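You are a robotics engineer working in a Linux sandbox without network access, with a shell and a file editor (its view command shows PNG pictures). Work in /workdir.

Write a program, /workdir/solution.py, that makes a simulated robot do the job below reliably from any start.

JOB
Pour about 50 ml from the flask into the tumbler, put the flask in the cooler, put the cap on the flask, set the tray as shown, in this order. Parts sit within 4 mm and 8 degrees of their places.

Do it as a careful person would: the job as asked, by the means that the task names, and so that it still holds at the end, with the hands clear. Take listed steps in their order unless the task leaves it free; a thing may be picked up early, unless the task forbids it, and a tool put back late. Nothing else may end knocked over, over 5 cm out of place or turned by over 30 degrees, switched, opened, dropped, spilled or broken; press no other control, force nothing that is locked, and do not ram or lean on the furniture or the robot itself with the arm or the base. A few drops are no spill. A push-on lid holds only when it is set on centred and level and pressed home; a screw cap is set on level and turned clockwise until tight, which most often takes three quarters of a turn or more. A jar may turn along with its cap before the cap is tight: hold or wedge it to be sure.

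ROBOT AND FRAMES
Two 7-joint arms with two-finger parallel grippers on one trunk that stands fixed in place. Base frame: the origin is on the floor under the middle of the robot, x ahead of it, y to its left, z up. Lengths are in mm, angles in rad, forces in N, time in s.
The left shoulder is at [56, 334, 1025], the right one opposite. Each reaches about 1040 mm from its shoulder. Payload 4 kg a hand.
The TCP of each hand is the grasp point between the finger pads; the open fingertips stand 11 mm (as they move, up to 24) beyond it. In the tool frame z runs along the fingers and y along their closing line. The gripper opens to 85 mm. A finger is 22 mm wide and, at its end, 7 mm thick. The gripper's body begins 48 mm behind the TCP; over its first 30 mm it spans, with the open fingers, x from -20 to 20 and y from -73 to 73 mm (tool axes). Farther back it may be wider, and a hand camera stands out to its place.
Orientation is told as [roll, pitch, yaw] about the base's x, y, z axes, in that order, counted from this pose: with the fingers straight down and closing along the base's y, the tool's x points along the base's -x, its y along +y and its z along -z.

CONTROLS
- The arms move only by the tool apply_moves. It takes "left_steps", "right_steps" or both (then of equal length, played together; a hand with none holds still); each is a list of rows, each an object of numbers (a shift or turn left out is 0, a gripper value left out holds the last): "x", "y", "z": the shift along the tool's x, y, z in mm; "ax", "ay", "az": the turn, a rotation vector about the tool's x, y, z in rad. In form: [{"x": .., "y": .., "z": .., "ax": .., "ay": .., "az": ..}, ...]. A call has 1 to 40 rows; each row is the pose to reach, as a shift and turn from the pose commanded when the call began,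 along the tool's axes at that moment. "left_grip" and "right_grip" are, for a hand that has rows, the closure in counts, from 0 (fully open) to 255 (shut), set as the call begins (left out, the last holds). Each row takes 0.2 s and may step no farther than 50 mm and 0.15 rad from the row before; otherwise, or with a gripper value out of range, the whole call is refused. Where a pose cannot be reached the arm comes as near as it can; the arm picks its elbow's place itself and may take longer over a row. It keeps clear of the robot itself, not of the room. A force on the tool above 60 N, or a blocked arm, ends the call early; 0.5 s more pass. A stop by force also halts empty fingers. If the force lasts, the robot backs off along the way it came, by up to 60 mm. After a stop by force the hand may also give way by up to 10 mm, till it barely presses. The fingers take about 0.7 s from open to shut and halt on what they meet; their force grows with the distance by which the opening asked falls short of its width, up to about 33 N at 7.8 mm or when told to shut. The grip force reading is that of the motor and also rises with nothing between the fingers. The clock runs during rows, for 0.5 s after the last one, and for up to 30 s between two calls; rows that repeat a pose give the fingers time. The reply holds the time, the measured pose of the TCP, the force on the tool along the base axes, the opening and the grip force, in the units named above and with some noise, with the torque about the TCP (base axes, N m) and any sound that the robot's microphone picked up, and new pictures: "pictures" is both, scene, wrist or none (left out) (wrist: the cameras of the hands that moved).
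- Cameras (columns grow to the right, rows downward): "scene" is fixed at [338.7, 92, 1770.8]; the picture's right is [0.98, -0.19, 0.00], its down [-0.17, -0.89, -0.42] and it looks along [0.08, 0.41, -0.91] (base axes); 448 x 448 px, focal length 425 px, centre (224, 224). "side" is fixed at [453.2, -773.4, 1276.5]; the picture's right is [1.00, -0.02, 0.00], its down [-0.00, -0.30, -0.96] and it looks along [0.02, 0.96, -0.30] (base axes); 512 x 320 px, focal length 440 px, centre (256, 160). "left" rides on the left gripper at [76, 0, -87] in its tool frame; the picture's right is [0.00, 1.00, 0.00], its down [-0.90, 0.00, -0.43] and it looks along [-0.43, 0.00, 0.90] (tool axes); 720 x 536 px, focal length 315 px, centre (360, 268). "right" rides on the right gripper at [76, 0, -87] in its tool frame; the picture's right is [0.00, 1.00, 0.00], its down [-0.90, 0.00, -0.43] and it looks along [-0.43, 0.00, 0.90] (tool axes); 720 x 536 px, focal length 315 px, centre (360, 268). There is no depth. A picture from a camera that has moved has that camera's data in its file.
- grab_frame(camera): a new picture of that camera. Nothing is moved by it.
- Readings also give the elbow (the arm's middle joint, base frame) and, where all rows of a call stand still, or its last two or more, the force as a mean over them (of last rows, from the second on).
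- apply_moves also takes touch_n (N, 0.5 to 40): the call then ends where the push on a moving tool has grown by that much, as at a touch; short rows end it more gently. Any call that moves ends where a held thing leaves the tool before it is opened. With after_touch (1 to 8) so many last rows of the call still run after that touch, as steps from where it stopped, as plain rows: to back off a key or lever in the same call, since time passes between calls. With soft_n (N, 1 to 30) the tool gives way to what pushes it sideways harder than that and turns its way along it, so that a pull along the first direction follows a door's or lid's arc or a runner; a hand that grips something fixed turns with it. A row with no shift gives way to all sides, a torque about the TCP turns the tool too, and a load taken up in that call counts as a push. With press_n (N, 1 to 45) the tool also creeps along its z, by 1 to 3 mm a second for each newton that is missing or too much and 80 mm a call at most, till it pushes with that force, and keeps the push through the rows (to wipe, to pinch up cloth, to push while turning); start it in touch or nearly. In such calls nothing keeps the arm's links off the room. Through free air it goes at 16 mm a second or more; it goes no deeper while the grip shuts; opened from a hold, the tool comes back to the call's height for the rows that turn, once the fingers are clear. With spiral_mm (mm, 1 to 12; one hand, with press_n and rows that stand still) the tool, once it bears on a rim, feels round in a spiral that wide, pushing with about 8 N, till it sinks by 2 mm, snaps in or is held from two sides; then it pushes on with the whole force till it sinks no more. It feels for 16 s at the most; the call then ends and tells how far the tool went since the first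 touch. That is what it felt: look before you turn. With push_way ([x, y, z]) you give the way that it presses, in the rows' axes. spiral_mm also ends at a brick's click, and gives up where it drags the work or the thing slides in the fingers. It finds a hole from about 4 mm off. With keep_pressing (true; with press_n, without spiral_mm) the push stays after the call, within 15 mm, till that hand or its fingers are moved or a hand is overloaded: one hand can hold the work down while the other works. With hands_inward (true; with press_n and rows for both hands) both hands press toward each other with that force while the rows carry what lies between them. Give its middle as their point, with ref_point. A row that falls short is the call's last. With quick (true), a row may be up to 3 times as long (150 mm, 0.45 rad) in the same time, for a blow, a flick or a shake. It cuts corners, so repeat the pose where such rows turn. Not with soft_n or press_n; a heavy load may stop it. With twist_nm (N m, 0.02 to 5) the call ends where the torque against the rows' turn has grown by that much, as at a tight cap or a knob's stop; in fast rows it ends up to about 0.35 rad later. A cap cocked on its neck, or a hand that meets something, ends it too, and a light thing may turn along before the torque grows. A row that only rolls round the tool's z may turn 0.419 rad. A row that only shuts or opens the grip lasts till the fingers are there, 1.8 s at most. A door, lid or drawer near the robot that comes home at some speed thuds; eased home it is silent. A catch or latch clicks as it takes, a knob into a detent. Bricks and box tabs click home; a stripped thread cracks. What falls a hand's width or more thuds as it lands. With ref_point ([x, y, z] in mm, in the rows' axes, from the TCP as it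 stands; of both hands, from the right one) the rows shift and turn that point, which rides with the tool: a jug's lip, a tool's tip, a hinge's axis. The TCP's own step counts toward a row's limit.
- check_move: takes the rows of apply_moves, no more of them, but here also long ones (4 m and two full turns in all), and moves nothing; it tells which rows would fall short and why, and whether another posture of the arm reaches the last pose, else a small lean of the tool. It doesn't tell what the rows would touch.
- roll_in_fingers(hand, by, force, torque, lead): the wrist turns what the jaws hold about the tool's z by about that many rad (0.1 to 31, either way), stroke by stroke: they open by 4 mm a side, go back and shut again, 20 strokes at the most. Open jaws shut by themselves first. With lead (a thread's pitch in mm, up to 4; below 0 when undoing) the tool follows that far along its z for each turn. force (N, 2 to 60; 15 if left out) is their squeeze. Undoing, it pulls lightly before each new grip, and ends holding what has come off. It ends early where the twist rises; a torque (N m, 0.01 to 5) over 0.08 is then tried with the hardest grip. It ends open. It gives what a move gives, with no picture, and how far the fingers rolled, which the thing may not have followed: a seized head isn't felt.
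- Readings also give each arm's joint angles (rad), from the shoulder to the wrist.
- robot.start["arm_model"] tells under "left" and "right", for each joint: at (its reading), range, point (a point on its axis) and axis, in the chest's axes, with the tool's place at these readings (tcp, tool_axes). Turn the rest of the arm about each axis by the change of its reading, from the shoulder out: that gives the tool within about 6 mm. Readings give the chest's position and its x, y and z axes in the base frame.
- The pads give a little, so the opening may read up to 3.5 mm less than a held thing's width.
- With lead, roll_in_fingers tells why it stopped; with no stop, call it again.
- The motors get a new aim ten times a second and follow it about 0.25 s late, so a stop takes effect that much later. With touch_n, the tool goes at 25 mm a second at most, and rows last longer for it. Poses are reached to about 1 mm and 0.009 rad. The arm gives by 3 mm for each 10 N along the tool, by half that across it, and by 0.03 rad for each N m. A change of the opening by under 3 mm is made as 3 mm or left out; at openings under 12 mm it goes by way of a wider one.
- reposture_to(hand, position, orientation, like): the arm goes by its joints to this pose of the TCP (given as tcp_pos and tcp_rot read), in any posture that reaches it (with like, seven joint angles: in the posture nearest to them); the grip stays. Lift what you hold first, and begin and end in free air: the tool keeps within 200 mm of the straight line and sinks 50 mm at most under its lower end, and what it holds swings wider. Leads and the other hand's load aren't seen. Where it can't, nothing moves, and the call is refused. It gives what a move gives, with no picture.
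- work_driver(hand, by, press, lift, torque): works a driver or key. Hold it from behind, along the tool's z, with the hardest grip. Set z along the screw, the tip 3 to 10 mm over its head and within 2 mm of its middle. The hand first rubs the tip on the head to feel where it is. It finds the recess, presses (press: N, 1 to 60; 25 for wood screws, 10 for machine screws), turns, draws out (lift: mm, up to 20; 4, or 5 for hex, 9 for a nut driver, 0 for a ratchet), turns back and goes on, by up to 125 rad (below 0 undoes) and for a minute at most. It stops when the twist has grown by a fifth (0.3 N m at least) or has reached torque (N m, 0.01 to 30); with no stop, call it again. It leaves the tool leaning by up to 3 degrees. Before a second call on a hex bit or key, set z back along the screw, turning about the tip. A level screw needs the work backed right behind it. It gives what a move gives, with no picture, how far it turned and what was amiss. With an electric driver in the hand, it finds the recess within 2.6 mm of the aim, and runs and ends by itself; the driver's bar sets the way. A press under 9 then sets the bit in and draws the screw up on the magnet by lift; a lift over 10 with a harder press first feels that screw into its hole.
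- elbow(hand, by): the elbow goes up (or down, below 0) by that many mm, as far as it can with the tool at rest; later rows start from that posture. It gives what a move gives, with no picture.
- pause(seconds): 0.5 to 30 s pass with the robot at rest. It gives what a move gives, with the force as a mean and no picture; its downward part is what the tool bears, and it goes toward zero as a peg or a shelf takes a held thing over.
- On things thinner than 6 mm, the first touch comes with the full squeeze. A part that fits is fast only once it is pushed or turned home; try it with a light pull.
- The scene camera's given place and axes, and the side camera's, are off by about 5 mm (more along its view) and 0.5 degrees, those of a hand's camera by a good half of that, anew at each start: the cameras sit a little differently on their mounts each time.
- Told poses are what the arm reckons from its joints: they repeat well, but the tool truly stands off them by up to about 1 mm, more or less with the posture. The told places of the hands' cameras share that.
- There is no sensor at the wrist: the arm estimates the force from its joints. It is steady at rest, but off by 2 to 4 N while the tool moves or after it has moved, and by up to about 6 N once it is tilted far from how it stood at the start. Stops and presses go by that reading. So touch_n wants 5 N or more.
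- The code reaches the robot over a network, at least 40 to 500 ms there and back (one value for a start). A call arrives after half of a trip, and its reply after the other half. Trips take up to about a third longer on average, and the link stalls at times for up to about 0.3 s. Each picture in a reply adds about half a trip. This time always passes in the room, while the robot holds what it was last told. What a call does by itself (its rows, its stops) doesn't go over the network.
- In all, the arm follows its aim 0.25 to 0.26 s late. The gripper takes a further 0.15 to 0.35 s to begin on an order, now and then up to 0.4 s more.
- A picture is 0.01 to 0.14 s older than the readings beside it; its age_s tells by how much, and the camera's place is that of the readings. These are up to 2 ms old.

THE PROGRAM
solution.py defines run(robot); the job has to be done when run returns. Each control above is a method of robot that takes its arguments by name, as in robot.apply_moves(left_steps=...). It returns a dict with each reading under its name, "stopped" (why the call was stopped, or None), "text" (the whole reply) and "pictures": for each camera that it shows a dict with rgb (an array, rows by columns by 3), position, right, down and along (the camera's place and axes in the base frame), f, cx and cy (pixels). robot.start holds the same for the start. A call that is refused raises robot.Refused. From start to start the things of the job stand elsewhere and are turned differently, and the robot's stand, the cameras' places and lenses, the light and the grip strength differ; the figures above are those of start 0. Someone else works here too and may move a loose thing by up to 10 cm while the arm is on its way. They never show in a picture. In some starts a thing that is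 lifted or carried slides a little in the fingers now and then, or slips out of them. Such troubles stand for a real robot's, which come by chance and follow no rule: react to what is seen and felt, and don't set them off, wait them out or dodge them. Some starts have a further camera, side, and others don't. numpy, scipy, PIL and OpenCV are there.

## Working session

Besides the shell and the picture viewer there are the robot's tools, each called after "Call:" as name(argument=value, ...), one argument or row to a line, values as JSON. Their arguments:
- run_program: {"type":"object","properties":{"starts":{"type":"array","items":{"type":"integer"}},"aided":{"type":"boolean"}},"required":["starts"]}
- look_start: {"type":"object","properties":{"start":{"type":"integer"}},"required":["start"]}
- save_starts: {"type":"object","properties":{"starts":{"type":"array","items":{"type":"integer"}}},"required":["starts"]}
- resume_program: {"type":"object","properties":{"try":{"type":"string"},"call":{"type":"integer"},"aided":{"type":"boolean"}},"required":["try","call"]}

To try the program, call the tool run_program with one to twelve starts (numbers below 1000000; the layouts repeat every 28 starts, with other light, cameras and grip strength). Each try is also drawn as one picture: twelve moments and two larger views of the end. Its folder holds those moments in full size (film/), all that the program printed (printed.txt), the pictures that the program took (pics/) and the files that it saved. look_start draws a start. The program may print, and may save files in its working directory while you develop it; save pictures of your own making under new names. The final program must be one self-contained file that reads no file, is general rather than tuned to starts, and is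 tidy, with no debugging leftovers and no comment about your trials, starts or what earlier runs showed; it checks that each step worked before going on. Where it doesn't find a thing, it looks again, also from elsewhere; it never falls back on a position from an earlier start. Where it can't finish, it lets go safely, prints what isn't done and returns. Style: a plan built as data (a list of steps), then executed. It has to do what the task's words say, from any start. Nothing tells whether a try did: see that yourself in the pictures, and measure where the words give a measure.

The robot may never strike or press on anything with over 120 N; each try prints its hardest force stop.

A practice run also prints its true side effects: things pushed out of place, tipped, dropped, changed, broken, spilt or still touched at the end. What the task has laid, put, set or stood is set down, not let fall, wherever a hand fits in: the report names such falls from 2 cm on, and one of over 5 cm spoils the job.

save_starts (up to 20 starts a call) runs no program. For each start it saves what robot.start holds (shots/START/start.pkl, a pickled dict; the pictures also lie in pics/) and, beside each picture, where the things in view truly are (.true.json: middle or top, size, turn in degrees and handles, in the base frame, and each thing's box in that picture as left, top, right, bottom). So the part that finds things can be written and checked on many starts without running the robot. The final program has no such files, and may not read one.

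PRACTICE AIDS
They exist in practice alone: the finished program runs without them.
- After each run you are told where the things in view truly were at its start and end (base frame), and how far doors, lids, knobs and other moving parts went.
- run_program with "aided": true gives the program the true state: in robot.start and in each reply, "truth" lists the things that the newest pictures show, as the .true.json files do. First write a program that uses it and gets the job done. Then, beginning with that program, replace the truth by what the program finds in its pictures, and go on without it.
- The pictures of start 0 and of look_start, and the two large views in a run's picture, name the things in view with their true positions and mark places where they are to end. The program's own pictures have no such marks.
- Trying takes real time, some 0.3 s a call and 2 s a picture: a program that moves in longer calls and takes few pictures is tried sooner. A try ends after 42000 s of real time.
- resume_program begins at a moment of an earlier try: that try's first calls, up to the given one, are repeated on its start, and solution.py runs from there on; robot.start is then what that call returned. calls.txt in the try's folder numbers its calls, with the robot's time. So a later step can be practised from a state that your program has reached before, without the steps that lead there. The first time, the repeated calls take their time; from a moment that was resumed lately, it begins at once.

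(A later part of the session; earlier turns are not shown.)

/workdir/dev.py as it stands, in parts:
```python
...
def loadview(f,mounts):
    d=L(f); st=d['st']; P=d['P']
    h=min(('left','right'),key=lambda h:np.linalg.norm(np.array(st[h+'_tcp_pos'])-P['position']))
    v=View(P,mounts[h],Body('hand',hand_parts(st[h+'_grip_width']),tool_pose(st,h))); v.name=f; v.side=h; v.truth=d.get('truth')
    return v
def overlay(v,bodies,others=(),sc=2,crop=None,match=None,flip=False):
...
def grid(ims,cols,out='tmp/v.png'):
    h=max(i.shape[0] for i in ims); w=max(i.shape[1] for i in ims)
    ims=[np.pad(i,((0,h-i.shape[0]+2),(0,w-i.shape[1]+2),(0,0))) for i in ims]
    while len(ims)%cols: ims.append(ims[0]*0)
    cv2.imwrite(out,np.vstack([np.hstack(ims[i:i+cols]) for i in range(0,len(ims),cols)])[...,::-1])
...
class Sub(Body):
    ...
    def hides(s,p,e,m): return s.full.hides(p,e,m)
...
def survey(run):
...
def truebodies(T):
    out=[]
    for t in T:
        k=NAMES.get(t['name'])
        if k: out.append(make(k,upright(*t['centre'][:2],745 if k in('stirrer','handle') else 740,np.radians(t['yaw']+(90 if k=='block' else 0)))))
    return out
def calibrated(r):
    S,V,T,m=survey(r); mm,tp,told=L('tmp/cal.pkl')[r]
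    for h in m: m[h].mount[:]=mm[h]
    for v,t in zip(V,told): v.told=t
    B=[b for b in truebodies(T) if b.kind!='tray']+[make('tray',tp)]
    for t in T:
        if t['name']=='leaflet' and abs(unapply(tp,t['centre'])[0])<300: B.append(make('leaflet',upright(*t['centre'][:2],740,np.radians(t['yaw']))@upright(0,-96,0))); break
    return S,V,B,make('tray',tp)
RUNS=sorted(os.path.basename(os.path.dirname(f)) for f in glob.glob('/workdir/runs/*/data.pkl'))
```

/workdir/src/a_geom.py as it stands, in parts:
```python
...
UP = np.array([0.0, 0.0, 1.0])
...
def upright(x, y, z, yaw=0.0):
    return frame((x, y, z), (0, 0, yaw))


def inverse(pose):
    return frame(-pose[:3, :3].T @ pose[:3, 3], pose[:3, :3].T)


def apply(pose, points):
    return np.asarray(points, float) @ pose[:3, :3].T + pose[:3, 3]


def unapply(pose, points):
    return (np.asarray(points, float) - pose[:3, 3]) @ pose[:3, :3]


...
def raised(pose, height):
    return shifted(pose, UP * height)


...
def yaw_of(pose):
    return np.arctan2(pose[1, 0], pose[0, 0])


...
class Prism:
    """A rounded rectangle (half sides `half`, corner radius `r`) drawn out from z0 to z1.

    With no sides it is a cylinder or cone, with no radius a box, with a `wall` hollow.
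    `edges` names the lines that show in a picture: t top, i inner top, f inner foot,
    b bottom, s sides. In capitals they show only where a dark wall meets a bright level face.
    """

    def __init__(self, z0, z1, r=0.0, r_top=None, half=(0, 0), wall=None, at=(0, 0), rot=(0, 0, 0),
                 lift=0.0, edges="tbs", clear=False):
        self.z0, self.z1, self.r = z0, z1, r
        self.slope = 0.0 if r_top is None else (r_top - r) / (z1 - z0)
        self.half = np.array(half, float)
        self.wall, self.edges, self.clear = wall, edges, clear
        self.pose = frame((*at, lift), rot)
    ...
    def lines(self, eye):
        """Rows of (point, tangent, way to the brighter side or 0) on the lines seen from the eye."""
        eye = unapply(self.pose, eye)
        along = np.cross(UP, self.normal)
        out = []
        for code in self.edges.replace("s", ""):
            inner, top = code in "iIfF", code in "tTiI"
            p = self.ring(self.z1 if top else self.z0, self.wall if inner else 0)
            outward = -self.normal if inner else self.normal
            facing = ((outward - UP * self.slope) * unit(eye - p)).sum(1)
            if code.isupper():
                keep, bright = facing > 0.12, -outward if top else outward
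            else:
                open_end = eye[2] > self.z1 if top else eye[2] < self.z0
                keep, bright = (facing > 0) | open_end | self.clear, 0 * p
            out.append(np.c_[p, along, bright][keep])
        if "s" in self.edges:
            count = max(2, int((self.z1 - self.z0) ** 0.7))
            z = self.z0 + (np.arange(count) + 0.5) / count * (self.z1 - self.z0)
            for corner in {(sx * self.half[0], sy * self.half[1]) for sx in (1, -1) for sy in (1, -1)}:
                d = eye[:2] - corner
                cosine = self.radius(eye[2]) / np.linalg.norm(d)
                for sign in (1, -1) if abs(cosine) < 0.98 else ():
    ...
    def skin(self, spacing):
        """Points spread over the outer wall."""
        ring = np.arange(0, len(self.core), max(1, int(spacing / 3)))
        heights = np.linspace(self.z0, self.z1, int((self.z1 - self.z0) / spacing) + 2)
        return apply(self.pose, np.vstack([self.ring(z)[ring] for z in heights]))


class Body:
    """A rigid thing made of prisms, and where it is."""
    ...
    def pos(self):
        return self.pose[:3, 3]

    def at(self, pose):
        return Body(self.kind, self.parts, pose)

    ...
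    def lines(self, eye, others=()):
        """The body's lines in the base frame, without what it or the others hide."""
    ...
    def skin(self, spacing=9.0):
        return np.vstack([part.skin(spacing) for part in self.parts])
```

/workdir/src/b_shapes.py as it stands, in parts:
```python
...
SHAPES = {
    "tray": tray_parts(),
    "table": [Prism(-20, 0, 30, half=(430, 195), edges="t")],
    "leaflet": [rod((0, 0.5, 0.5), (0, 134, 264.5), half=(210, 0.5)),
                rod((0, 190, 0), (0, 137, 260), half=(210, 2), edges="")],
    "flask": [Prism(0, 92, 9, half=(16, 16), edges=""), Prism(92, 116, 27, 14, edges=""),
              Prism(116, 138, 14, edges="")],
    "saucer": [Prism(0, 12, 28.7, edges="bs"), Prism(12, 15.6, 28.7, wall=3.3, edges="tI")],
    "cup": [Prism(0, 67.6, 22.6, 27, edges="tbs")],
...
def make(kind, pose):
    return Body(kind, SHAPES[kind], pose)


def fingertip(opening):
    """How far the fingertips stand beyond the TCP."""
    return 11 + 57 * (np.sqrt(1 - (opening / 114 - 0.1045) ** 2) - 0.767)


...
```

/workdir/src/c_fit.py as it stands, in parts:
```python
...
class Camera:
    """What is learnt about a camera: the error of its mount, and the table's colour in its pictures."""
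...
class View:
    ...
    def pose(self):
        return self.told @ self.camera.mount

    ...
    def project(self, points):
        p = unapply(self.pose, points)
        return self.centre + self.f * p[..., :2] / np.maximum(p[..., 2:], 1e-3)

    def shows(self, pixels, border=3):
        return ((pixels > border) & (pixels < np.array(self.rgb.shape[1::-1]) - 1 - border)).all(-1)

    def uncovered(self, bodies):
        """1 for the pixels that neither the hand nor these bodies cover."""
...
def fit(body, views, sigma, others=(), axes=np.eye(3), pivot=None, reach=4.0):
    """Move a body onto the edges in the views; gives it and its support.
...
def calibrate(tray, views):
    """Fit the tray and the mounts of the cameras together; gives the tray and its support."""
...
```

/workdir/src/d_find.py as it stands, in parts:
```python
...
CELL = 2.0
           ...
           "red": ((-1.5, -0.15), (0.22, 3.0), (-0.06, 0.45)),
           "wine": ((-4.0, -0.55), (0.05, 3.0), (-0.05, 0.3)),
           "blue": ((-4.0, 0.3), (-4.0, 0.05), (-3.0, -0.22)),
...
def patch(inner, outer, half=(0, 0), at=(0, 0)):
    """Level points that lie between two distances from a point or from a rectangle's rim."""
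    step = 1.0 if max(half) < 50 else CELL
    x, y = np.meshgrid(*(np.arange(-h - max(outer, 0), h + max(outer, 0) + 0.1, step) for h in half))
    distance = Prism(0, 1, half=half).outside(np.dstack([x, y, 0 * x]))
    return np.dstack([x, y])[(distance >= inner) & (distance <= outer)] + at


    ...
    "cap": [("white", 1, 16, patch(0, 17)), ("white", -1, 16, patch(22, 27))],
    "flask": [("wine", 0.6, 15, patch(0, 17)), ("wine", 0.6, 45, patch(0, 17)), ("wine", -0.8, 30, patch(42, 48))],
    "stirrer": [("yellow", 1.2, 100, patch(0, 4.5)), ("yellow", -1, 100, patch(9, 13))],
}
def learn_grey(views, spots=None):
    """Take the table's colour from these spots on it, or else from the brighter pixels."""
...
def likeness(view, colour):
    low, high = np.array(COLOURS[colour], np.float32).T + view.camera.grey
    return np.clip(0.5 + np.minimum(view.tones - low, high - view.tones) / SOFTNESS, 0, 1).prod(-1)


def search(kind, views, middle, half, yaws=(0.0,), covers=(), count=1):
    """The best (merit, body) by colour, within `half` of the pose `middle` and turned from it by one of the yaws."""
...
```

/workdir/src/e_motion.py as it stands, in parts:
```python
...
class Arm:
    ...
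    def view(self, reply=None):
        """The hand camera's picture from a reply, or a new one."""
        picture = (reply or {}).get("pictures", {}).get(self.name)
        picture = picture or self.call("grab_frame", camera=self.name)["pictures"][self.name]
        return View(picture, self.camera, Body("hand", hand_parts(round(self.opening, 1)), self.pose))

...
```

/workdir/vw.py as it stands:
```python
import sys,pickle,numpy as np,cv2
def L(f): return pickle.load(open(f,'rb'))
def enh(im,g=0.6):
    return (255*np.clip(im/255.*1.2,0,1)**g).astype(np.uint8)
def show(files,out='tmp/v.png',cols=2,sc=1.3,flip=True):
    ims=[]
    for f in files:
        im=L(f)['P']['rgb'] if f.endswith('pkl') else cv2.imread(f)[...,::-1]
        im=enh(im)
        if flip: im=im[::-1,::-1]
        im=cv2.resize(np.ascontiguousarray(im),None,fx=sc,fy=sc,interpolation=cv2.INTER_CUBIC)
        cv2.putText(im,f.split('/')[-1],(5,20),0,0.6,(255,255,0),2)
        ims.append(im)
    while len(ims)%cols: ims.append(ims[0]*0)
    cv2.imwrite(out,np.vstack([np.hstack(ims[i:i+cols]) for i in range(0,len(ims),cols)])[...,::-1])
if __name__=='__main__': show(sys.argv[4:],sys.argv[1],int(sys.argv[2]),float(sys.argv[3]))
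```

```bash
cd /workdir && cat > c4.py <<'E'
from dev import *
import time,sys
np.set_printoptions(precision=1)
for r in sys.argv[1:] or RUNS:
    S,V,T,m=survey(r); B=truebodies(T); tr=[b for b in B if b.kind=='tray'][0]; t0=time.time()
    rough=tr.pose@upright(9,-8,0,.04)
    learn_grey(V,apply(rough,np.c_[patch(20,150,(145,0),(0,-30))[::40],0*patch(20,150,(145,0))[::40,0]]) if 0 else apply(rough,[(x,y,0) for x in range(-400,401,20) for y in range(-120,101,20) if abs(x)>170]))
    mt,tray=search('tray',V,rough,(40,40),np.arange(-6,7)*.015)[0]
    tray,sc=calibrate(tray,V)
    mb,table=search('table',V,tray.pose@upright(0,50,0),(90,90),np.arange(-14,15)*.02)[0]
    ml,leaf=search('leaflet',V,tray.pose@upright(0,140,0),(130,70),np.arange(-14,15)*.02)[0]
    tl=[t for t in T if t['name']=='leaflet' and abs(unapply(tray.pose,t['centre'])[0])<300][0]
    print(r,'tray %.2f %.2f table %.2f'%(mt,sc,mb),unapply(tray.pose,table.pos)[:2],'%.1f'%np.degrees(yaw_of(inverse(tray.pose)@table.pose)),'leaf %.2f'%ml,unapply(leaf.pose,tl['centre'])[:2],'%.1f'%(np.degrees(yaw_of(leaf.pose))-tl['yaw']))
    o=''
    for k in('block','saucer','lid','cup','tumbler','pot','picks','cap','flask','stirrer'):
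        R=search(k,V,table.pose,(450,215),np.arange(48)*np.pi/24 if k=='block' else (0.,),[leaf],4)
        o+=k+':'
        for mm,b in R:
            d=min([np.linalg.norm((b.pos-t.pos)[:2]) for t in B if t.kind==k]+[999])
            if d<15: o+=' %.2f(%.0f)'%(mm,d)
            elif mm>.15: o+=' x%.2f'%mm
        o+='; '
    print('   ',o,'%.0fs'%(time.time()-t0))
E
python3 c4.py
```

```text
007_start0 tray 0.78 0.94 table 0.50 [-12.  44.] 2.3 leaf 0.64 [-0.6 92.9] -1.1
    block: 0.90(2) x0.68 x0.64 x0.54; saucer: 0.86(2) 0.82(3) x0.71 x0.19; lid: x0.87 x0.84 0.72(1) x0.18; cup: 0.81(3) x0.18 x0.17 x0.17; tumbler: 0.66(1) x0.41 x0.38 x0.37; pot: 0.89(1) x0.20 x0.17 x0.17; picks: x0.72 x0.65 0.58(2) x0.55; cap: 0.94(1) x0.41 x0.17 x0.17; flask: 0.82(7) x0.68 x0.50 x0.49; stirrer: 0.75(4) 0.64(5) 0.60(8) x0.59;  14s
007_start1 tray 0.79 0.86 table 0.55 [-22.  70.] 2.3 leaf 0.74 [-1.7 95.2] -1.2
    block: 0.98(2) x0.80 x0.66 x0.54; saucer: 0.86(2) x0.86 0.58(1) x0.26; lid: x0.88 0.86(2) x0.57 x0.26; cup: 0.77(5) x0.21 x0.18 x0.18; tumbler: 0.86(3) x0.42 x0.41 x0.35; pot: 0.95(2) x0.21 x0.17 x0.17; picks: 1.07(2) x0.78 x0.63 x0.62; cap: 0.76(3) x0.27 x0.22 x0.18; flask: x0.80 x0.49 x0.43 x0.36; stirrer: 0.84(3) 0.76(4) x0.56 x0.52;  11s
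007_start3 tray 0.82 0.89 table 0.55 [16. 80.] -9.2 leaf 0.74 [-0.3 95.2] -0.7
    block: 1.10(4) x0.82 x0.66 x0.47; saucer: x0.88 0.87(1) 0.86(0) x0.28; lid: 0.89(1) x0.87 x0.86 x0.29; cup: 0.77(4) x0.22 x0.21 x0.20; tumbler: 0.94(1) x0.42 x0.37 x0.36; pot: 0.93(2) x0.24 x0.19 x0.19; picks: 0.77(1) x0.50 x0.49 x0.43; cap: 0.96(2) x0.25 x0.23 x0.23; flask: 0.84(14) x0.66 x0.56 x0.34; stirrer: 0.80(1) 0.74(7) x0.59 x0.56;  13s
007_start5 tray 0.80 0.94 table 0.50 [-6. 58.] -0.0 leaf 0.66 [ 0.2 94.8] -0.6
    block: 1.02(1) x0.73 x0.65 x0.48; saucer: 0.88(3) x0.87 0.86(3) x0.19; lid: x0.88 x0.88 0.88(2) x0.19; cup: 0.78(3) x0.16; tumbler: 0.96(1) x0.43 x0.40 x0.37; pot: 0.94(1) x0.23 x0.19 x0.16; picks: 0.82(2) x0.70 x0.68 x0.66; cap: 0.96(1) x0.36 x0.30 x0.24; flask: 0.51(15) x0.49 x0.44 x0.40; stirrer: 0.82(2) 0.81(4) x0.64 x0.59;  15s
009_start0 tray 0.75 0.95 table 0.54 [-10.  44.] 2.3 leaf 0.55 [-2.6 95.6] -1.1
    block: 0.96(4) x0.70 x0.67 x0.51; saucer: x0.78 0.73(2) 0.69(2) x0.35; lid: 0.78(2) x0.72 x0.69 x0.34; cup: 0.77(1); tumbler: x0.38 x0.37 0.32(1) x0.31; pot: 0.87(1) x0.16 x0.15; picks: x0.61 x0.61 x0.59 0.56(1); cap: 0.95(1) x0.33 x0.25 x0.22; flask: x0.69 x0.67 x0.56 x0.53; stirrer: 0.82(1) x0.80 0.75(3) x0.63;  13s
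009_start1 tray 0.78 0.88 table 0.61 [-24.  70.] 2.3 leaf 0.48 [ 2.1 95.2] 0.0
    block: 1.05(5) x0.73 x0.65 x0.53; saucer: x0.85 0.84(1) 0.62(3) x0.30; lid: 0.86(2) x0.84 x0.62 x0.31; cup: 0.81(1) x0.22 x0.16 x0.15; tumbler: 1.02(1) x0.57 x0.47 x0.46; pot: 0.95(1) x0.21 x0.20 x0.20; picks: x0.75 x0.73 x0.72 0.71(2); cap: 0.91(1) x0.50 x0.37 x0.37; flask: x0.83 x0.73 x0.64 x0.59; stirrer: 0.86(7) 0.74(3) x0.72 x0.70;  12s
009_start14 tray 0.79 0.92 table 0.61 [-18.  54.] -1.1 leaf 0.60 [ 0.5 96.4] -0.1
    block: 1.03(5) x0.72 x0.67 x0.51; saucer: x0.81 0.76(2) 0.56(2) x0.18; lid: 0.83(2) x0.77 x0.56 x0.18; cup: 0.78(4) x0.18; tumbler: 0.92(3) x0.47 x0.46 x0.41; pot: 1.00(1) x0.19 x0.19 x0.18; picks: x0.72 x0.69 x0.66 x0.66; cap: 0.95(1) x0.33 x0.31 x0.28; flask: 0.91(10) x0.71 x0.69 x0.49; stirrer: 0.78(5) x0.75 0.73(2) x0.67;  14s
009_start3 tray 0.79 0.92 table 0.61 [16. 80.] -9.2 leaf 0.72 [-0.1 95.7] -0.7
    block: 1.07(4) x1.01 x0.68 x0.47; saucer: x0.89 0.87(3) 0.84(2) x0.33; lid: 0.89(2) x0.88 x0.85 x0.33; cup: 0.65(4) x0.28 x0.24 x0.20; tumbler: 0.98(1) x0.51 x0.48 x0.46; pot: 0.91(1) x0.23 x0.21 x0.20; picks: 0.97(1) x0.84 x0.75 x0.69; cap: 0.96(1) x0.32 x0.27 x0.25; flask: x0.76 0.53(14) x0.50 x0.43; stirrer: 0.83(2) 0.83(4) x0.67 x0.59;  13s
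```

```bash
cd /workdir && cat > c5.py <<'E'
from dev import *
ims=[]
def crop(v,b,H=138):
    p=v.project(apply(b.pose,[(x,y,z) for x in(-28,28) for y in(-28,28) for z in(0,H)])); c=p.mean(0); s=np.ptp(p,axis=0).max()*1.05
    if not v.shows(c,20): return
    k=300/s; M=np.array([[-k,0,150+k*c[0]],[0,-k,150+k*c[1]]]); im=cv2.warpAffine(enh(v.rgb,.7),M,(300,300),flags=cv2.INTER_CUBIC)
    return im,M
if __name__=='__main__':
  for r in RUNS[3:]:
    S,V,B,tray=calibrated(r)
    for b in B:
        if b.kind=='flask':
            for v in V:
                if v.hand.hides(b.pos[None]+UP*70,v.eye,5)[0]: continue
                c=crop(v,b)
                if c: ims.append(c[0])
  m={h:Camera() for h in('left','right')}
  for h,x in L('tmp/ba.pkl')[0].items(): m[h].mount=x
  b=make('flask',upright(556,-337.5,740,np.radians(-29)))
  for f in ['runs/006_start6/f0.pkl','runs/006_start6/f1.pkl','runs/006_start6/f2.pkl']+sorted(glob.glob('runs/004_start6/ob?.pkl')):
    c=crop(loadview(f,m),b)
    if c: ims.append(c[0])
  print(len(ims)); grid(ims[:24],6)
E
python3 c5.py
```

```text
18
```

View /workdir/tmp/v.png

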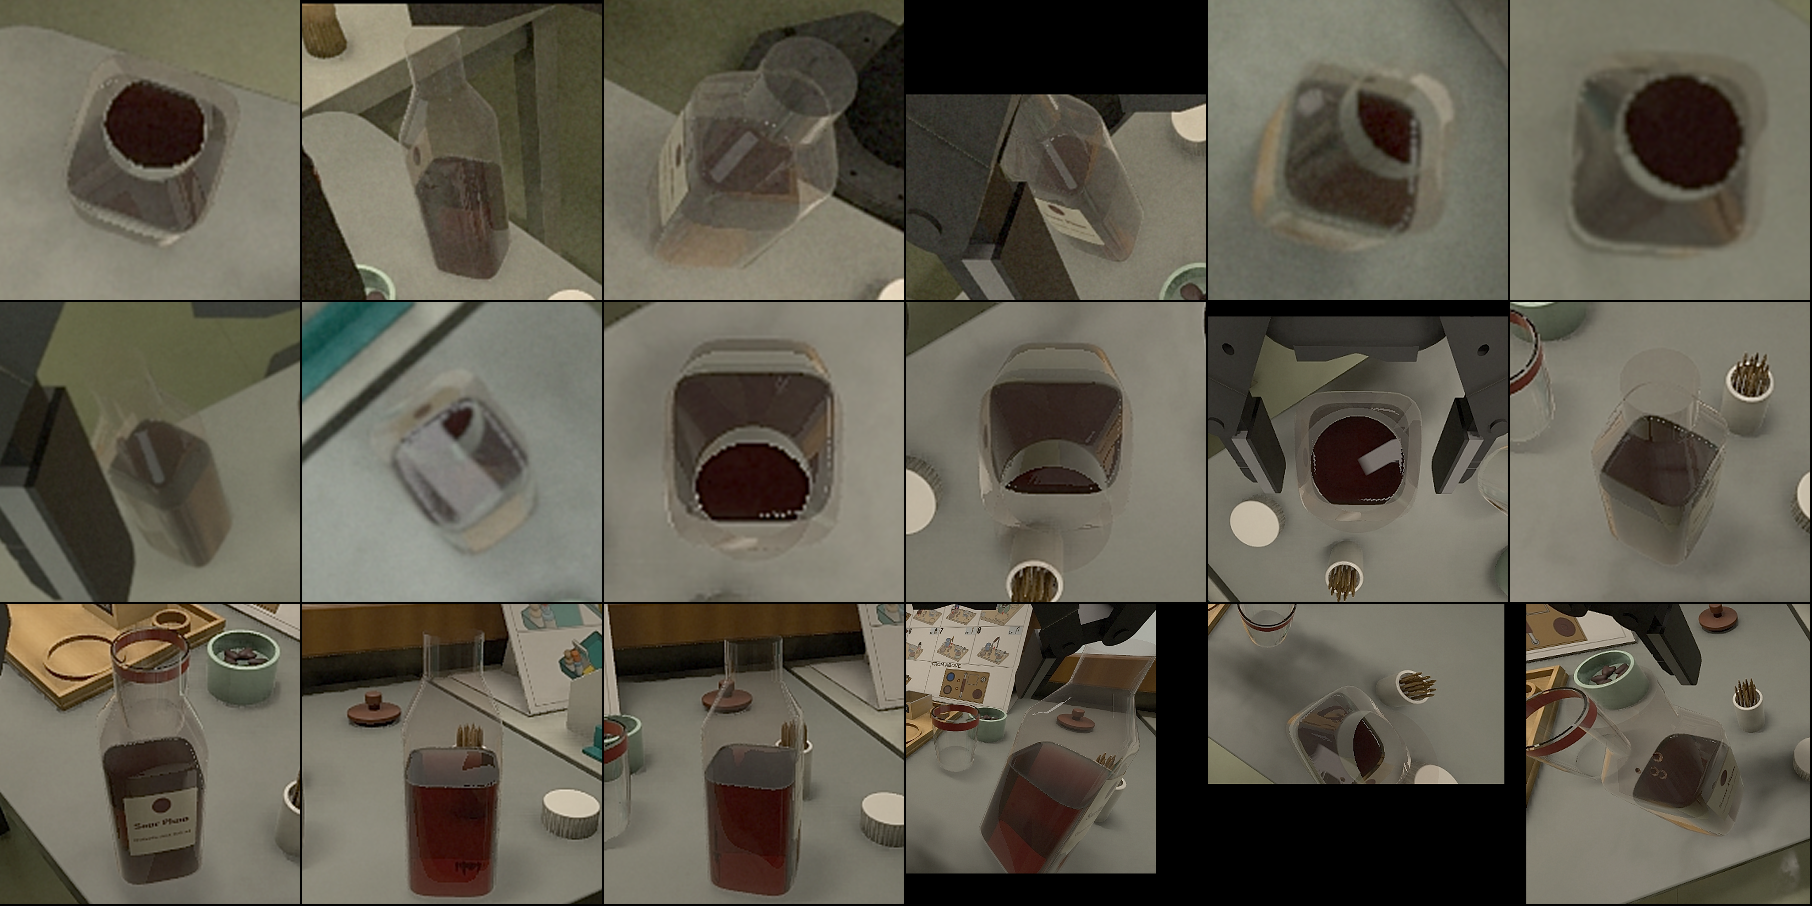

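```bash
cd /workdir && cat > c6.py <<'E'
from dev import *
m={h:Camera() for h in('left','right')}
for h,x in L('tmp/ba.pkl')[0].items(): m[h].mount=x
ims=[]
v2=loadview('runs/006_start6/f2.pkl',m); b=Body('f',[Prism(0,92,9,half=(16,16),edges='t',clear=True),Prism(116,138,14,edges='tb',clear=True),Prism(66,67,7.5,half=(16,16),edges='t',clear=True)],upright(556,-337.5,740,np.radians(-29)))
rel=inverse(v2.hand.pose)@b.pose
v=loadview('runs/006_start6/f3.pkl',m)
im=overlay(v,[b.at(v.hand.pose@rel)],sc=1.4,flip=True); 
mask=cv2.resize(v.uncovered(()),None,fx=1.4,fy=1.4)[::-1,::-1]
im[cv2.Canny((mask*255).astype(np.uint8),50,100)>0]=(255,255,0); ims.append(im)
v=loadview('runs/006_start6/f5.pkl',m); ims.append(overlay(v,[v.hand],sc=1.4,flip=True))
grid(ims,2)
E
python3 c6.py
```

```text
(no output)
```

View /workdir/tmp/v.png

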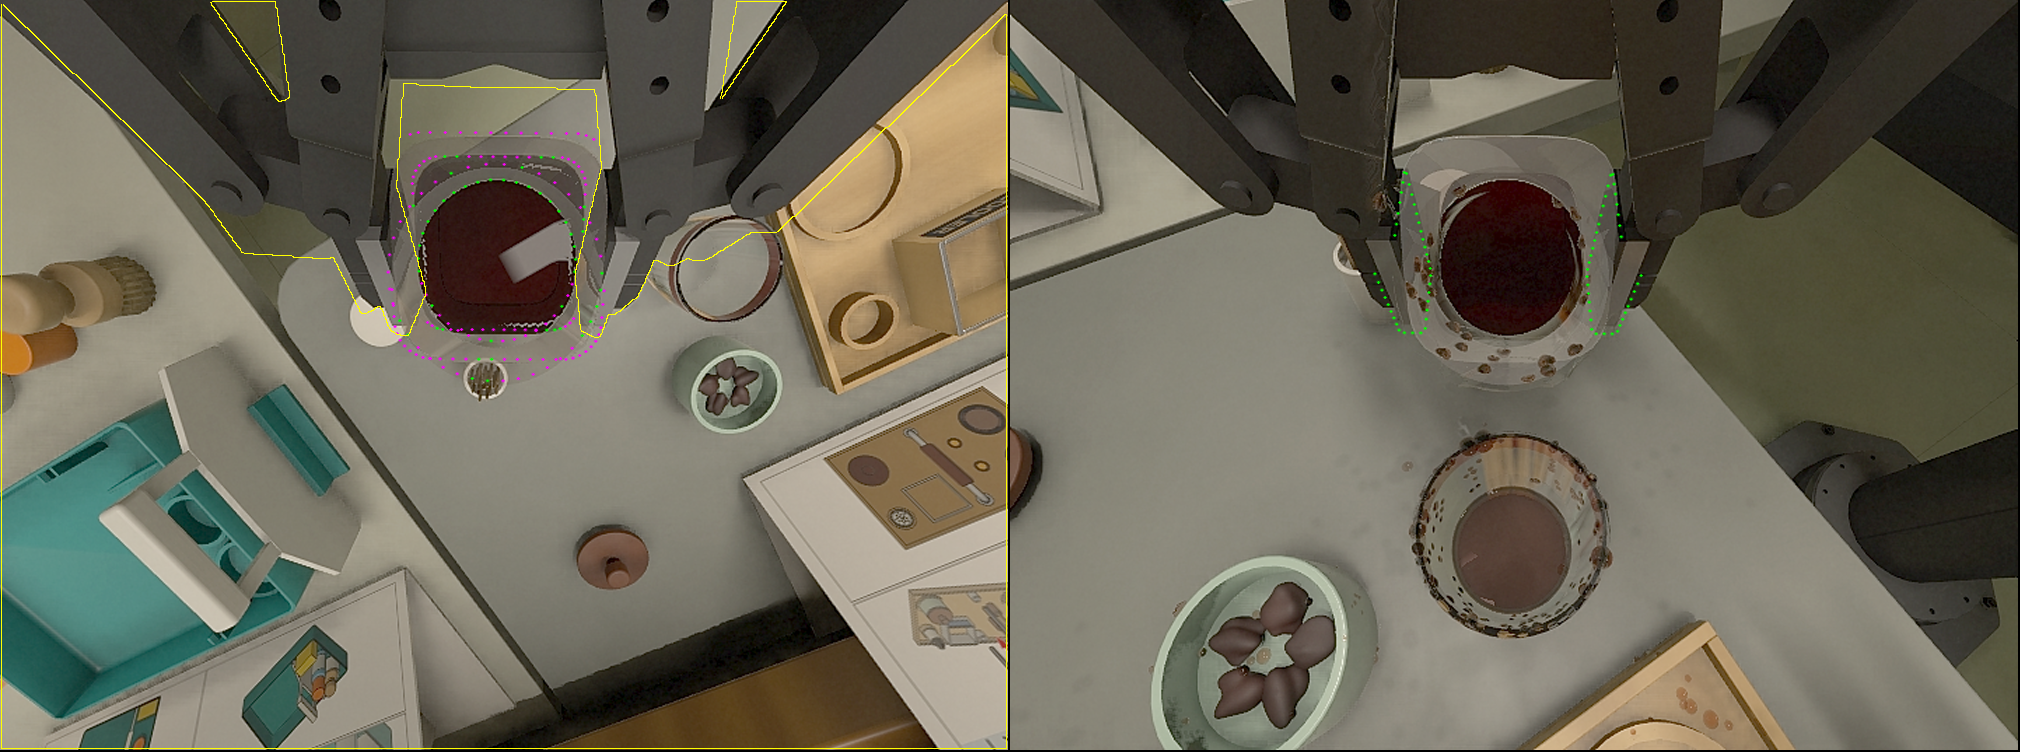

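```bash
cd /workdir && python3 - <<'E'
s=open('src/a_geom.py').read()
s=s.replace('''    b bottom, s sides. In capitals they show only where a dark wall meets a bright level face.''','''    b bottom, s sides. In capitals they show only where a dark wall meets a bright level face.
    d is the rim of a dark top.''')
s=s.replace('code in "tTiI"','code in "tTiId"')
s=s.replace('''                keep, bright = (facing > 0) | open_end | self.clear, 0 * p''','''                keep, bright = (facing > 0) | open_end | self.clear, outward * (code == "d")''')
open('src/a_geom.py','w').write(s)
s=open('src/b_shapes.py').read()
old=s[s.index('    "flask": ['):s.index('    "saucer"')]
s=s.replace(old,'''    "flask": [Prism(0, 90, 9, half=(16, 16), edges="", clear=True), Prism(90, 116, 27, 14, edges="", clear=True),
              Prism(116, 138, 14, edges="", clear=True)],
    "juice": [Prism(-1, 0, 7.5, half=(16, 16), edges="d", clear=True)],
''')
s=s.replace('''def fingertip(''','''def filled_flask(pose, level, neck=False):
    """The glass hardly shows: the flask is known by the top of its juice and, from above, by its neck."""
    marks = [Prism(level - 1, level, 7.5, half=(16, 16), edges="d", clear=True)]
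    marks += [Prism(115, 116, 13.9, edges="d", clear=True)] * neck
    return Body("flask", SHAPES["flask"] + marks, pose)


def fingertip(''')
open('src/b_shapes.py','w').write(s)
s=open('src/d_find.py').read()
old=s[s.index('    "flask": [("wine"'):s.index('    "stirrer": [("yellow"')]
s=s.replace(old,'''    "juice": [("wine", 1.2, 0, patch(0, 22)), ("wine", -0.7, 0, patch(32, 38))],
''')
s=s.replace('"wine": ((-4.0, -0.55), (0.05, 3.0), (-0.05, 0.3))','"wine": ((-4.0, -0.45), (0.03, 3.0), (-0.07, 0.25))')
open('src/d_find.py','w').write(s)
E
cat >> src/d_find.py <<'E'


def best_views(body, views, others, count=4):
    """The views that show most of a body."""
    def shown(view):
        points = body.lines(view.eye, [*others, view.hand] if view.hand else others)[:, :3]
        return view.shows(view.project(points)).sum() / np.linalg.norm(view.eye - body.pos)
    return sorted(views, key=shown, reverse=True)[:count]


def candidates(kind, views, middle, half, others):
    """(merit by colour, support by edges, body) for the likeliest places of a thing that stands on `middle`'s plane."""
    turns = {"block": np.arange(48) * np.pi / 24}.get(kind, (0.0,))
    if kind == "juice":
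        found = [(merit, body.at(body.pose @ upright(0, 0, 0, yaw))) for level in (40, 52, 64, 76)
                 for merit, body in search(kind, views, raised(middle, level), half, turns, others, 2)
                 for yaw in (0, 0.52, 1.05)]
    else:
        found = search(kind, views, middle, half, turns, others, 4)
    sigma = (5, 5, 6 if kind == "juice" else 0, 0, 0, {"juice": 0.15, "block": 0.05}.get(kind, 0))
    out = []
    for merit, body in found:
        if merit > 0.25:
            chosen = best_views(body, views, others)
            body, backing = fit(body, chosen, sigma, others, reach=7.0)
            rival = {"saucer": "lid", "lid": "saucer"}.get(kind)
            if not rival or fit(make(rival, body.pose), chosen, sigma, others)[1] < backing:
                out.append((merit, backing, body))
    return sorted(out, key=lambda choice: -choice[0] - 2 * choice[1])
E
cat > c4.py <<'E'
from dev import *
import time,sys
np.set_printoptions(precision=1)
for r in sys.argv[1:] or RUNS:
    S,V,B,tray=calibrated(r); t0=time.time()
    learn_grey(V,apply(tray.pose,[(x,y,0) for x in range(-400,401,20) for y in range(-120,101,20) if abs(x)>170]))
    mb,table=search('table',V,tray.pose@upright(0,50,0),(90,90),np.arange(-14,15)*.02)[0]
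    ml,leaf=search('leaflet',V,tray.pose@upright(0,140,0),(130,70),np.arange(-14,15)*.02)[0]
    o=r+' '; known=[tray,leaf]
    for k in('block','cup','pot','cap','lid','saucer','saucer','tumbler','juice','picks'):
        R=candidates(k,V,table.pose,(450,215),known)
        o+=k+':'
        for mm,sp,b in R[:3]:
            d,t=min([(np.linalg.norm((b.pos-t.pos)[:2]),t) for t in B if t.kind==k.replace('juice','flask')]+[(999,None)],key=lambda x:x[0])
            o+=' %s%.2f/%.2f'%('x'*int(d>8),mm,sp)+('(%.1f)'%d if d<8 else '')
            if k=='juice' and d<8: o+='z%.1f y%.0f'%(b.pos[2]-740,(np.degrees(yaw_of(b.pose)-yaw_of(t.pose))+45)%90-45)
        o+='; '
        if R:
            b=R[0][2]; known.append(b)
            if k=='block':
                known+=[make('handle',b.pose@upright(-18,0,5))]+[make('stirrer',b.pose@upright(22,y,5)) for y in(-24,24)]
    print(o,'%.0fs'%(time.time()-t0))
E
python3 c4.py
```

```text
007_start0 block: 0.90/0.88(1.0) x0.32/0.35 x0.33/0.24; cup: 0.81/0.65(0.5); pot: 0.89/0.85(0.4); cap: 0.94/0.88(0.4) x0.41/0.31; lid: 0.72/0.81(0.7); saucer: 0.86/0.89(1.0) 0.82/0.90(0.8); saucer: 0.82/0.90(0.8); tumbler: 0.66/0.83(0.5); juice: 0.87/0.53(1.1)z61.5 y0 0.83/0.42(2.1)z58.0 y2 0.87/0.38(0.9)z62.1 y-14; picks: 0.58/0.67(0.5) x0.72/0.34 x0.65/0.18;  15s
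007_start1 block: 0.98/0.82(1.6) x0.31/0.30 x0.32/0.16; cup: 0.77/0.52(2.5); pot: 0.95/0.77(1.7); cap: 0.76/0.74(1.6) x0.27/0.25; lid: 0.86/0.77(1.8); saucer: 0.86/0.80(0.8) 0.74/0.76(1.6); saucer: 0.74/0.76(1.6); tumbler: 0.87/0.74(1.8); juice: x0.89/0.58 x0.89/0.57 0.84/0.45(1.9)z62.1 y3; picks: 1.06/0.63(1.4) x0.63/0.30 x0.62/0.21;  14s
007_start3 block: 1.10/0.79(2.1) x0.41/0.31 x0.45/0.16; cup: 0.77/0.65(2.6); pot: 0.94/0.77(0.5); cap: 0.96/0.85(0.6) x0.30/0.10; lid: 0.89/0.78(0.1) x0.28/0.36; saucer: 0.87/0.90(1.5) 0.86/0.86(1.1); saucer: 0.86/0.86(1.1); tumbler: 0.93/0.73(1.1) x0.34/0.14; juice: 0.78/0.61(1.0)z66.0 y-0 0.75/0.60(1.3)z66.1 y-1 0.78/0.50(2.1)z67.0 y-7; picks: 0.77/0.71(0.9) x0.49/0.21 x0.49/0.16;  17s
007_start5 block: 1.02/0.84(0.9) x0.38/0.40 x0.29/0.20; cup: 0.78/0.67(0.7); pot: 0.94/0.86(1.0); cap: 0.96/0.90(0.5) x0.36/0.23 x0.30/0.21; lid: 0.88/0.84(1.6); saucer: 0.86/0.93(0.6) 0.88/0.91(0.4); saucer: 0.88/0.91(0.4); tumbler: 0.96/0.82(1.0) x0.28/0.19; juice: 0.74/0.53(0.4)z71.4 y1 0.67/0.53(1.6)z67.0 y2 0.74/0.31(2.8)z69.3 y-19; picks: 0.82/0.79(0.9) x0.70/0.21 x0.68/0.21;  16s
009_start0 block: 0.96/0.91(1.1) x0.32/0.45 x0.37/0.32; cup: 0.77/0.67(0.7); pot: 0.87/0.87(0.1); cap: 0.95/0.90(0.1) x0.33/0.32 x0.26/0.35; lid: 0.78/0.69(1.2); saucer: 0.69/0.87(0.7) 0.72/0.82(1.1); saucer: 0.72/0.82(1.1); tumbler: 0.32/0.78(0.7); juice: 0.81/0.51(1.1)z60.3 y0 0.75/0.49(1.8)z58.0 y2 0.81/0.34(0.7)z62.2 y-24; picks: 0.57/0.63(0.1) x0.63/0.46 x0.62/0.44;  15s
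009_start1 block: 1.05/0.80(1.6) x0.30/0.22 x0.32/0.16; cup: 0.81/0.35(1.8); pot: 0.95/0.76(1.5); cap: 0.91/0.75(1.3) x0.50/0.18 x0.37/0.22; lid: 0.87/0.74(1.7); saucer: 0.84/0.75(0.6) 0.80/0.69(0.8); saucer: 0.80/0.69(0.8); tumbler: 1.01/0.73(1.7) x0.33/0.25 x0.37/0.18; juice: 0.69/0.47(1.9)z76.5 y-7 0.69/0.36(4.1)z72.9 y4 0.69/0.33(3.0)z73.6 y43; picks: x0.70/0.27 x0.73/0.24 x0.72/0.23;  15s
009_start14 block: 1.04/0.83(1.4) x0.35/0.36 x0.40/0.17; cup: 0.77/0.67(1.9); pot: 1.00/0.78(1.4); cap: 0.94/0.86(1.6) x0.34/0.28 x0.32/0.27; lid: 0.83/0.80(1.8); saucer: 0.77/0.89(1.4) 0.76/0.84(1.6); saucer: 0.76/0.84(1.6); tumbler: 0.92/0.79(2.0); juice: 0.84/0.63(1.3)z72.8 y-1 0.68/0.63(1.3)z72.7 y-1 0.84/0.33(4.4)z73.6 y17; picks: x0.68/0.28 x0.65/0.29 x0.66/0.27;  16s
009_start3 block: 1.07/0.83(1.2) x0.34/0.33 x0.41/0.16; cup: 0.65/0.63(1.3) x0.28/0.12; pot: 0.91/0.81(0.6) x0.26/0.06; cap: 0.96/0.88(0.6) x0.31/0.24 x0.26/0.12; lid: 0.89/0.77(0.6); saucer: 0.84/0.88(0.6) 0.86/0.86(0.7); saucer: 0.86/0.86(0.7); tumbler: 0.98/0.79(1.0) x0.35/0.19 x0.28/0.19; juice: x0.83/0.31 x0.85/0.25 x0.81/0.25; picks: 0.96/0.72(0.8) x0.83/0.24 x0.74/0.20;  17s
```

```bash
cd /workdir && cat > c7.py <<'E'
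from dev import *
from c5 import crop
ims=[]
for r,k in (('009_start14','picks'),('009_start1','picks'),('009_start3','juice'),('007_start1','juice')):
    S,V,B,tray=calibrated(r)
    learn_grey(V,apply(tray.pose,[(x,y,0) for x in range(-400,401,20) for y in range(-120,101,20) if abs(x)>170]))
    mb,table=search('table',V,tray.pose@upright(0,50,0),(90,90),np.arange(-14,15)*.02)[0]
    known=[b for b in B if b.kind not in('flask','picks')]
    t=[b for b in B if b.kind==k.replace('juice','flask')][0]
    R=search(k,V,raised(table.pose,66*(k=='juice')),(450,215),(0.,),known,6)
    print(r,k,unapply(table.pose,t.pos).round(),[(round(m,2),unapply(table.pose,b.pos)[:2].round().tolist()) for m,b in R])
    n=0
    for v in V:
        c=crop(v,t,138 if k=='juice' else 58)
        if c and n<3 and not v.hand.hides(t.pos[None]+UP*50,v.eye,5)[0]:
            n+=1; l=likeness(v,'wine' if k=='juice' else 'white')*v.uncovered(known)
            ims+=[cv2.resize(c[0],(200,200)),cv2.resize(np.dstack([cv2.warpAffine((l*255).astype(np.uint8),c[1],(300,300))]*3),(200,200))]
    ims+=[ims[0]*0]*(6-2*n)
grid(ims,6)
E
python3 c7.py
```

```text
009_start14 picks [321.  90.   1.] [(0.69, [10.0, 212.0]), (0.65, [24.0, 196.0]), (0.64, [-246.0, 202.0]), (0.62, [-250.0, 168.0]), (0.61, [36.0, 184.0]), (0.59, [52.0, 168.0])]
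009_start1 picks [364. -44.   0.] [(0.75, [-2.0, 208.0]), (0.74, [38.0, 182.0]), (0.72, [24.0, 192.0]), (0.7, [366.0, -44.0]), (0.7, [54.0, 170.0]), (0.69, [84.0, 148.0])]
009_start3 juice [ 388. -108.    0.] [(0.8, [-196.0, 188.0]), (0.57, [-318.0, 214.0]), (0.53, [198.0, 158.0]), (0.52, [-272.0, 214.0]), (0.48, [388.0, -112.0]), (0.46, [316.0, -102.0])]
007_start1 juice [314. 119.   0.] [(0.83, [312.0, 122.0]), (0.55, [202.0, 154.0]), (0.45, [324.0, 92.0]), (0.4, [-398.0, 214.0]), (0.36, [-328.0, 214.0]), (0.35, [-296.0, 214.0])]
```

View /workdir/tmp/v.png

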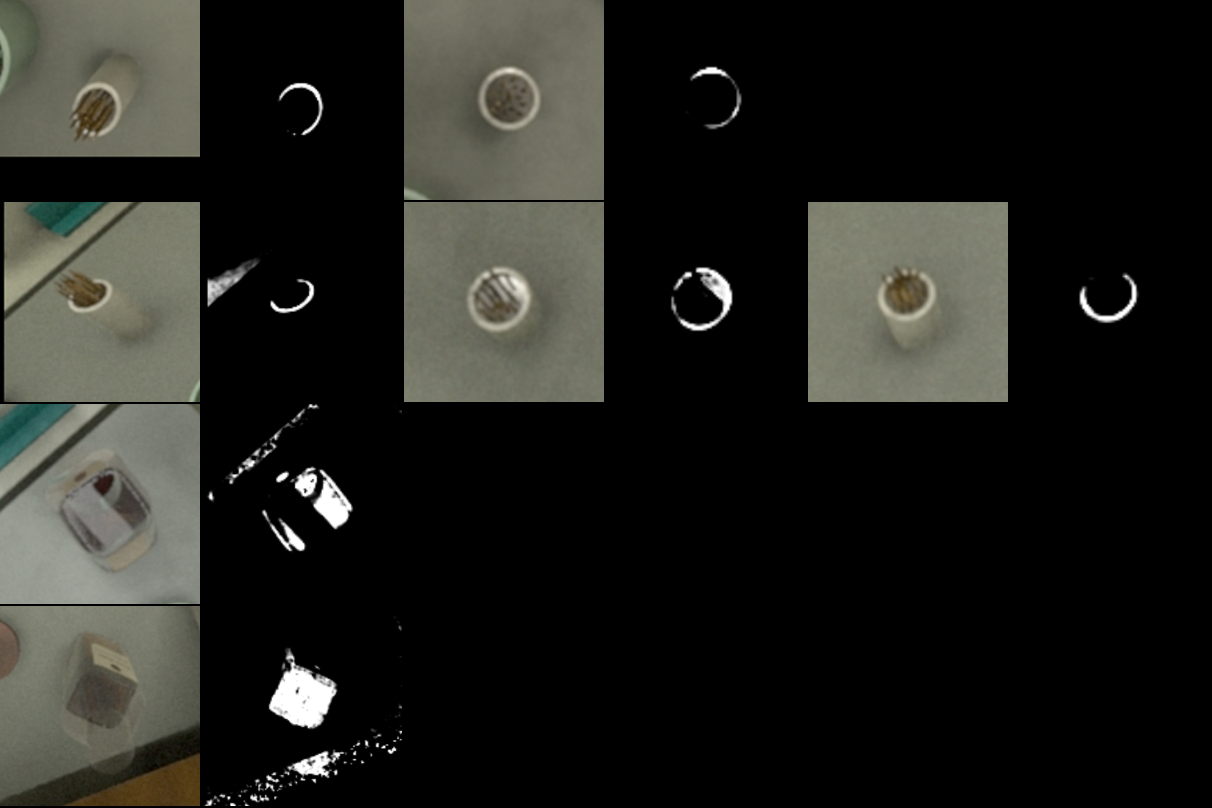

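```bash
cd /workdir && python3 - <<'E'
s=open('src/d_find.py').read()
s=s.replace('''    out = []
    for _ in range(count):''','''    taken = np.zeros(best.shape, np.uint8)
    for body in covers:
        cells = (unapply(middle, apply(body.pose, body.skin(20.0)))[:, :2] - (x[0, 0], y[0, 0])) / CELL
        cv2.fillConvexPoly(taken, cv2.convexHull(cells.astype(np.int32)), 1)
    best[cv2.dilate(taken, np.ones((9, 9))) > 0] = -9
    out = []
    for _ in range(count):''')
s=s.replace('''[("wine", 1.2, 0, patch(0, 22)), ("wine", -0.7, 0, patch(32, 38))]''','''[("wine", 1, 0, patch(0, 22)), ("wine", -0.7, 0, patch(32, 38)), ("grey", -0.4, 0, patch(0, 22)),
              ("grey", 0.4, 0, patch(38, 46))]''')
s=s.replace("found = search(kind, views, middle, half, turns, others, 4)","found = search(kind, views, middle, half, turns, others, 5)")
open('src/d_find.py','w').write(s)
s=open('c4.py').read()
s=s.replace("o=r+' '; known=[tray,leaf]","l2,sp=fit(leaf,V,(4,4,0,0,0,.03),[tray],reach=8.); o=r+' leaf %.2f '%sp+str(unapply(leaf.pose,l2.pos)); leaf=l2; known=[tray,leaf]").replace("            o+=' %s","            if k in('juice','picks') or (d>8 and b is R[0][2]): o+=' %s").replace("(450,215)","(445,210)")
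open('c4.py','w').write(s)
E
python3 c4.py
python3 - <<'E'
from dev import *
S,V,B,tray=calibrated('009_start14'); learn_grey(V,apply(tray.pose,[(x,y,0) for x in range(-400,401,20) for y in range(-120,101,20) if abs(x)>170]))
ml,leaf=search('leaflet',V,tray.pose@upright(0,140,0),(130,70),np.arange(-14,15)*.02)[0]
leaf,sp=fit(leaf,V,(4,4,0,0,0,.03),[tray],reach=8.)
leaf.parts[1].edges='tbs'
grid([overlay(v,[leaf],sc=1.3,flip=True) for v in V if v.name in('side-1_1','side1_1')],2)
E
```

```text
007_start0 leaf 0.65 [ 0.7 -1.9 -0. ]block:; cup:; pot:; cap:; lid:; saucer:; saucer:; tumbler:; juice: 0.86/0.53(1.1)z61.5 y0 0.82/0.41(2.3)z57.5 y-1 0.86/0.38(0.9)z62.1 y-14; picks: 0.58/0.67(0.5);  17s
007_start1 leaf 0.70 [-1.6  1.6 -0. ]block:; cup:; pot:; cap:; lid:; saucer:; saucer:; tumbler:; juice: x0.95/0.58 x0.95/0.57 0.91/0.45(1.9)z62.1 y3; picks: 1.06/0.63(1.4);  13s
007_start3 leaf 0.62 [ 1.7  1.6 -0. ]block:; cup:; pot:; cap:; lid:; saucer:; saucer:; tumbler:; juice: 0.87/0.61(1.1)z66.0 y-0 0.83/0.62(1.1)z66.1 y-0 0.87/0.56(0.9)z66.1 y-5; picks: 0.77/0.71(0.9) x0.38/0.16;  16s
007_start5 leaf 0.71 [ 1.9  0.3 -0. ]block:; cup:; pot:; cap:; lid:; saucer:; saucer:; tumbler:; juice: 0.79/0.53(0.4)z71.4 y1 0.75/0.52(1.7)z66.7 y-3 0.79/0.31(2.8)z69.3 y-19; picks: 0.82/0.79(0.9);  16s
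009_start0 leaf 0.59 [ 0.5  0.3 -0. ]block:; cup:; pot:; cap:; lid:; saucer:; saucer:; tumbler:; juice: 0.78/0.53(1.4)z59.0 y1 0.72/0.51(1.3)z58.2 y4 0.78/0.33(4.9)z58.3 y31; picks: 0.57/0.63(0.1);  16s
009_start1 leaf 0.50 [0.8 0.4 0. ]block:; cup:; pot:; cap:; lid:; saucer:; saucer:; tumbler:; juice: 0.86/0.47(1.9)z76.5 y-7 0.76/0.51(1.9)z55.0 y7 0.83/0.44(0.3)z61.2 y5; picks: 0.70/0.59(1.4);  16s
009_start14 leaf 0.68 [ 1.9 -0.9  0. ]block:; cup:; pot:; cap:; lid:; saucer:; saucer:; tumbler:; juice: 0.89/0.63(1.3)z72.8 y-1 0.74/0.62(1.3)z72.7 y-1 0.89/0.33(4.4)z73.6 y17; picks: 0.42/0.72(1.6);  18s
009_start3 leaf 0.63 [1.8 1.  0. ]block:; cup:; pot:; cap:; lid:; saucer:; saucer:; tumbler:; juice: 0.63/0.66(1.8)z66.9 y0 0.64/0.63(2.5)z69.0 y1 0.61/0.57(1.8)z60.1 y-0; picks: 0.96/0.72(0.8);  18s
```

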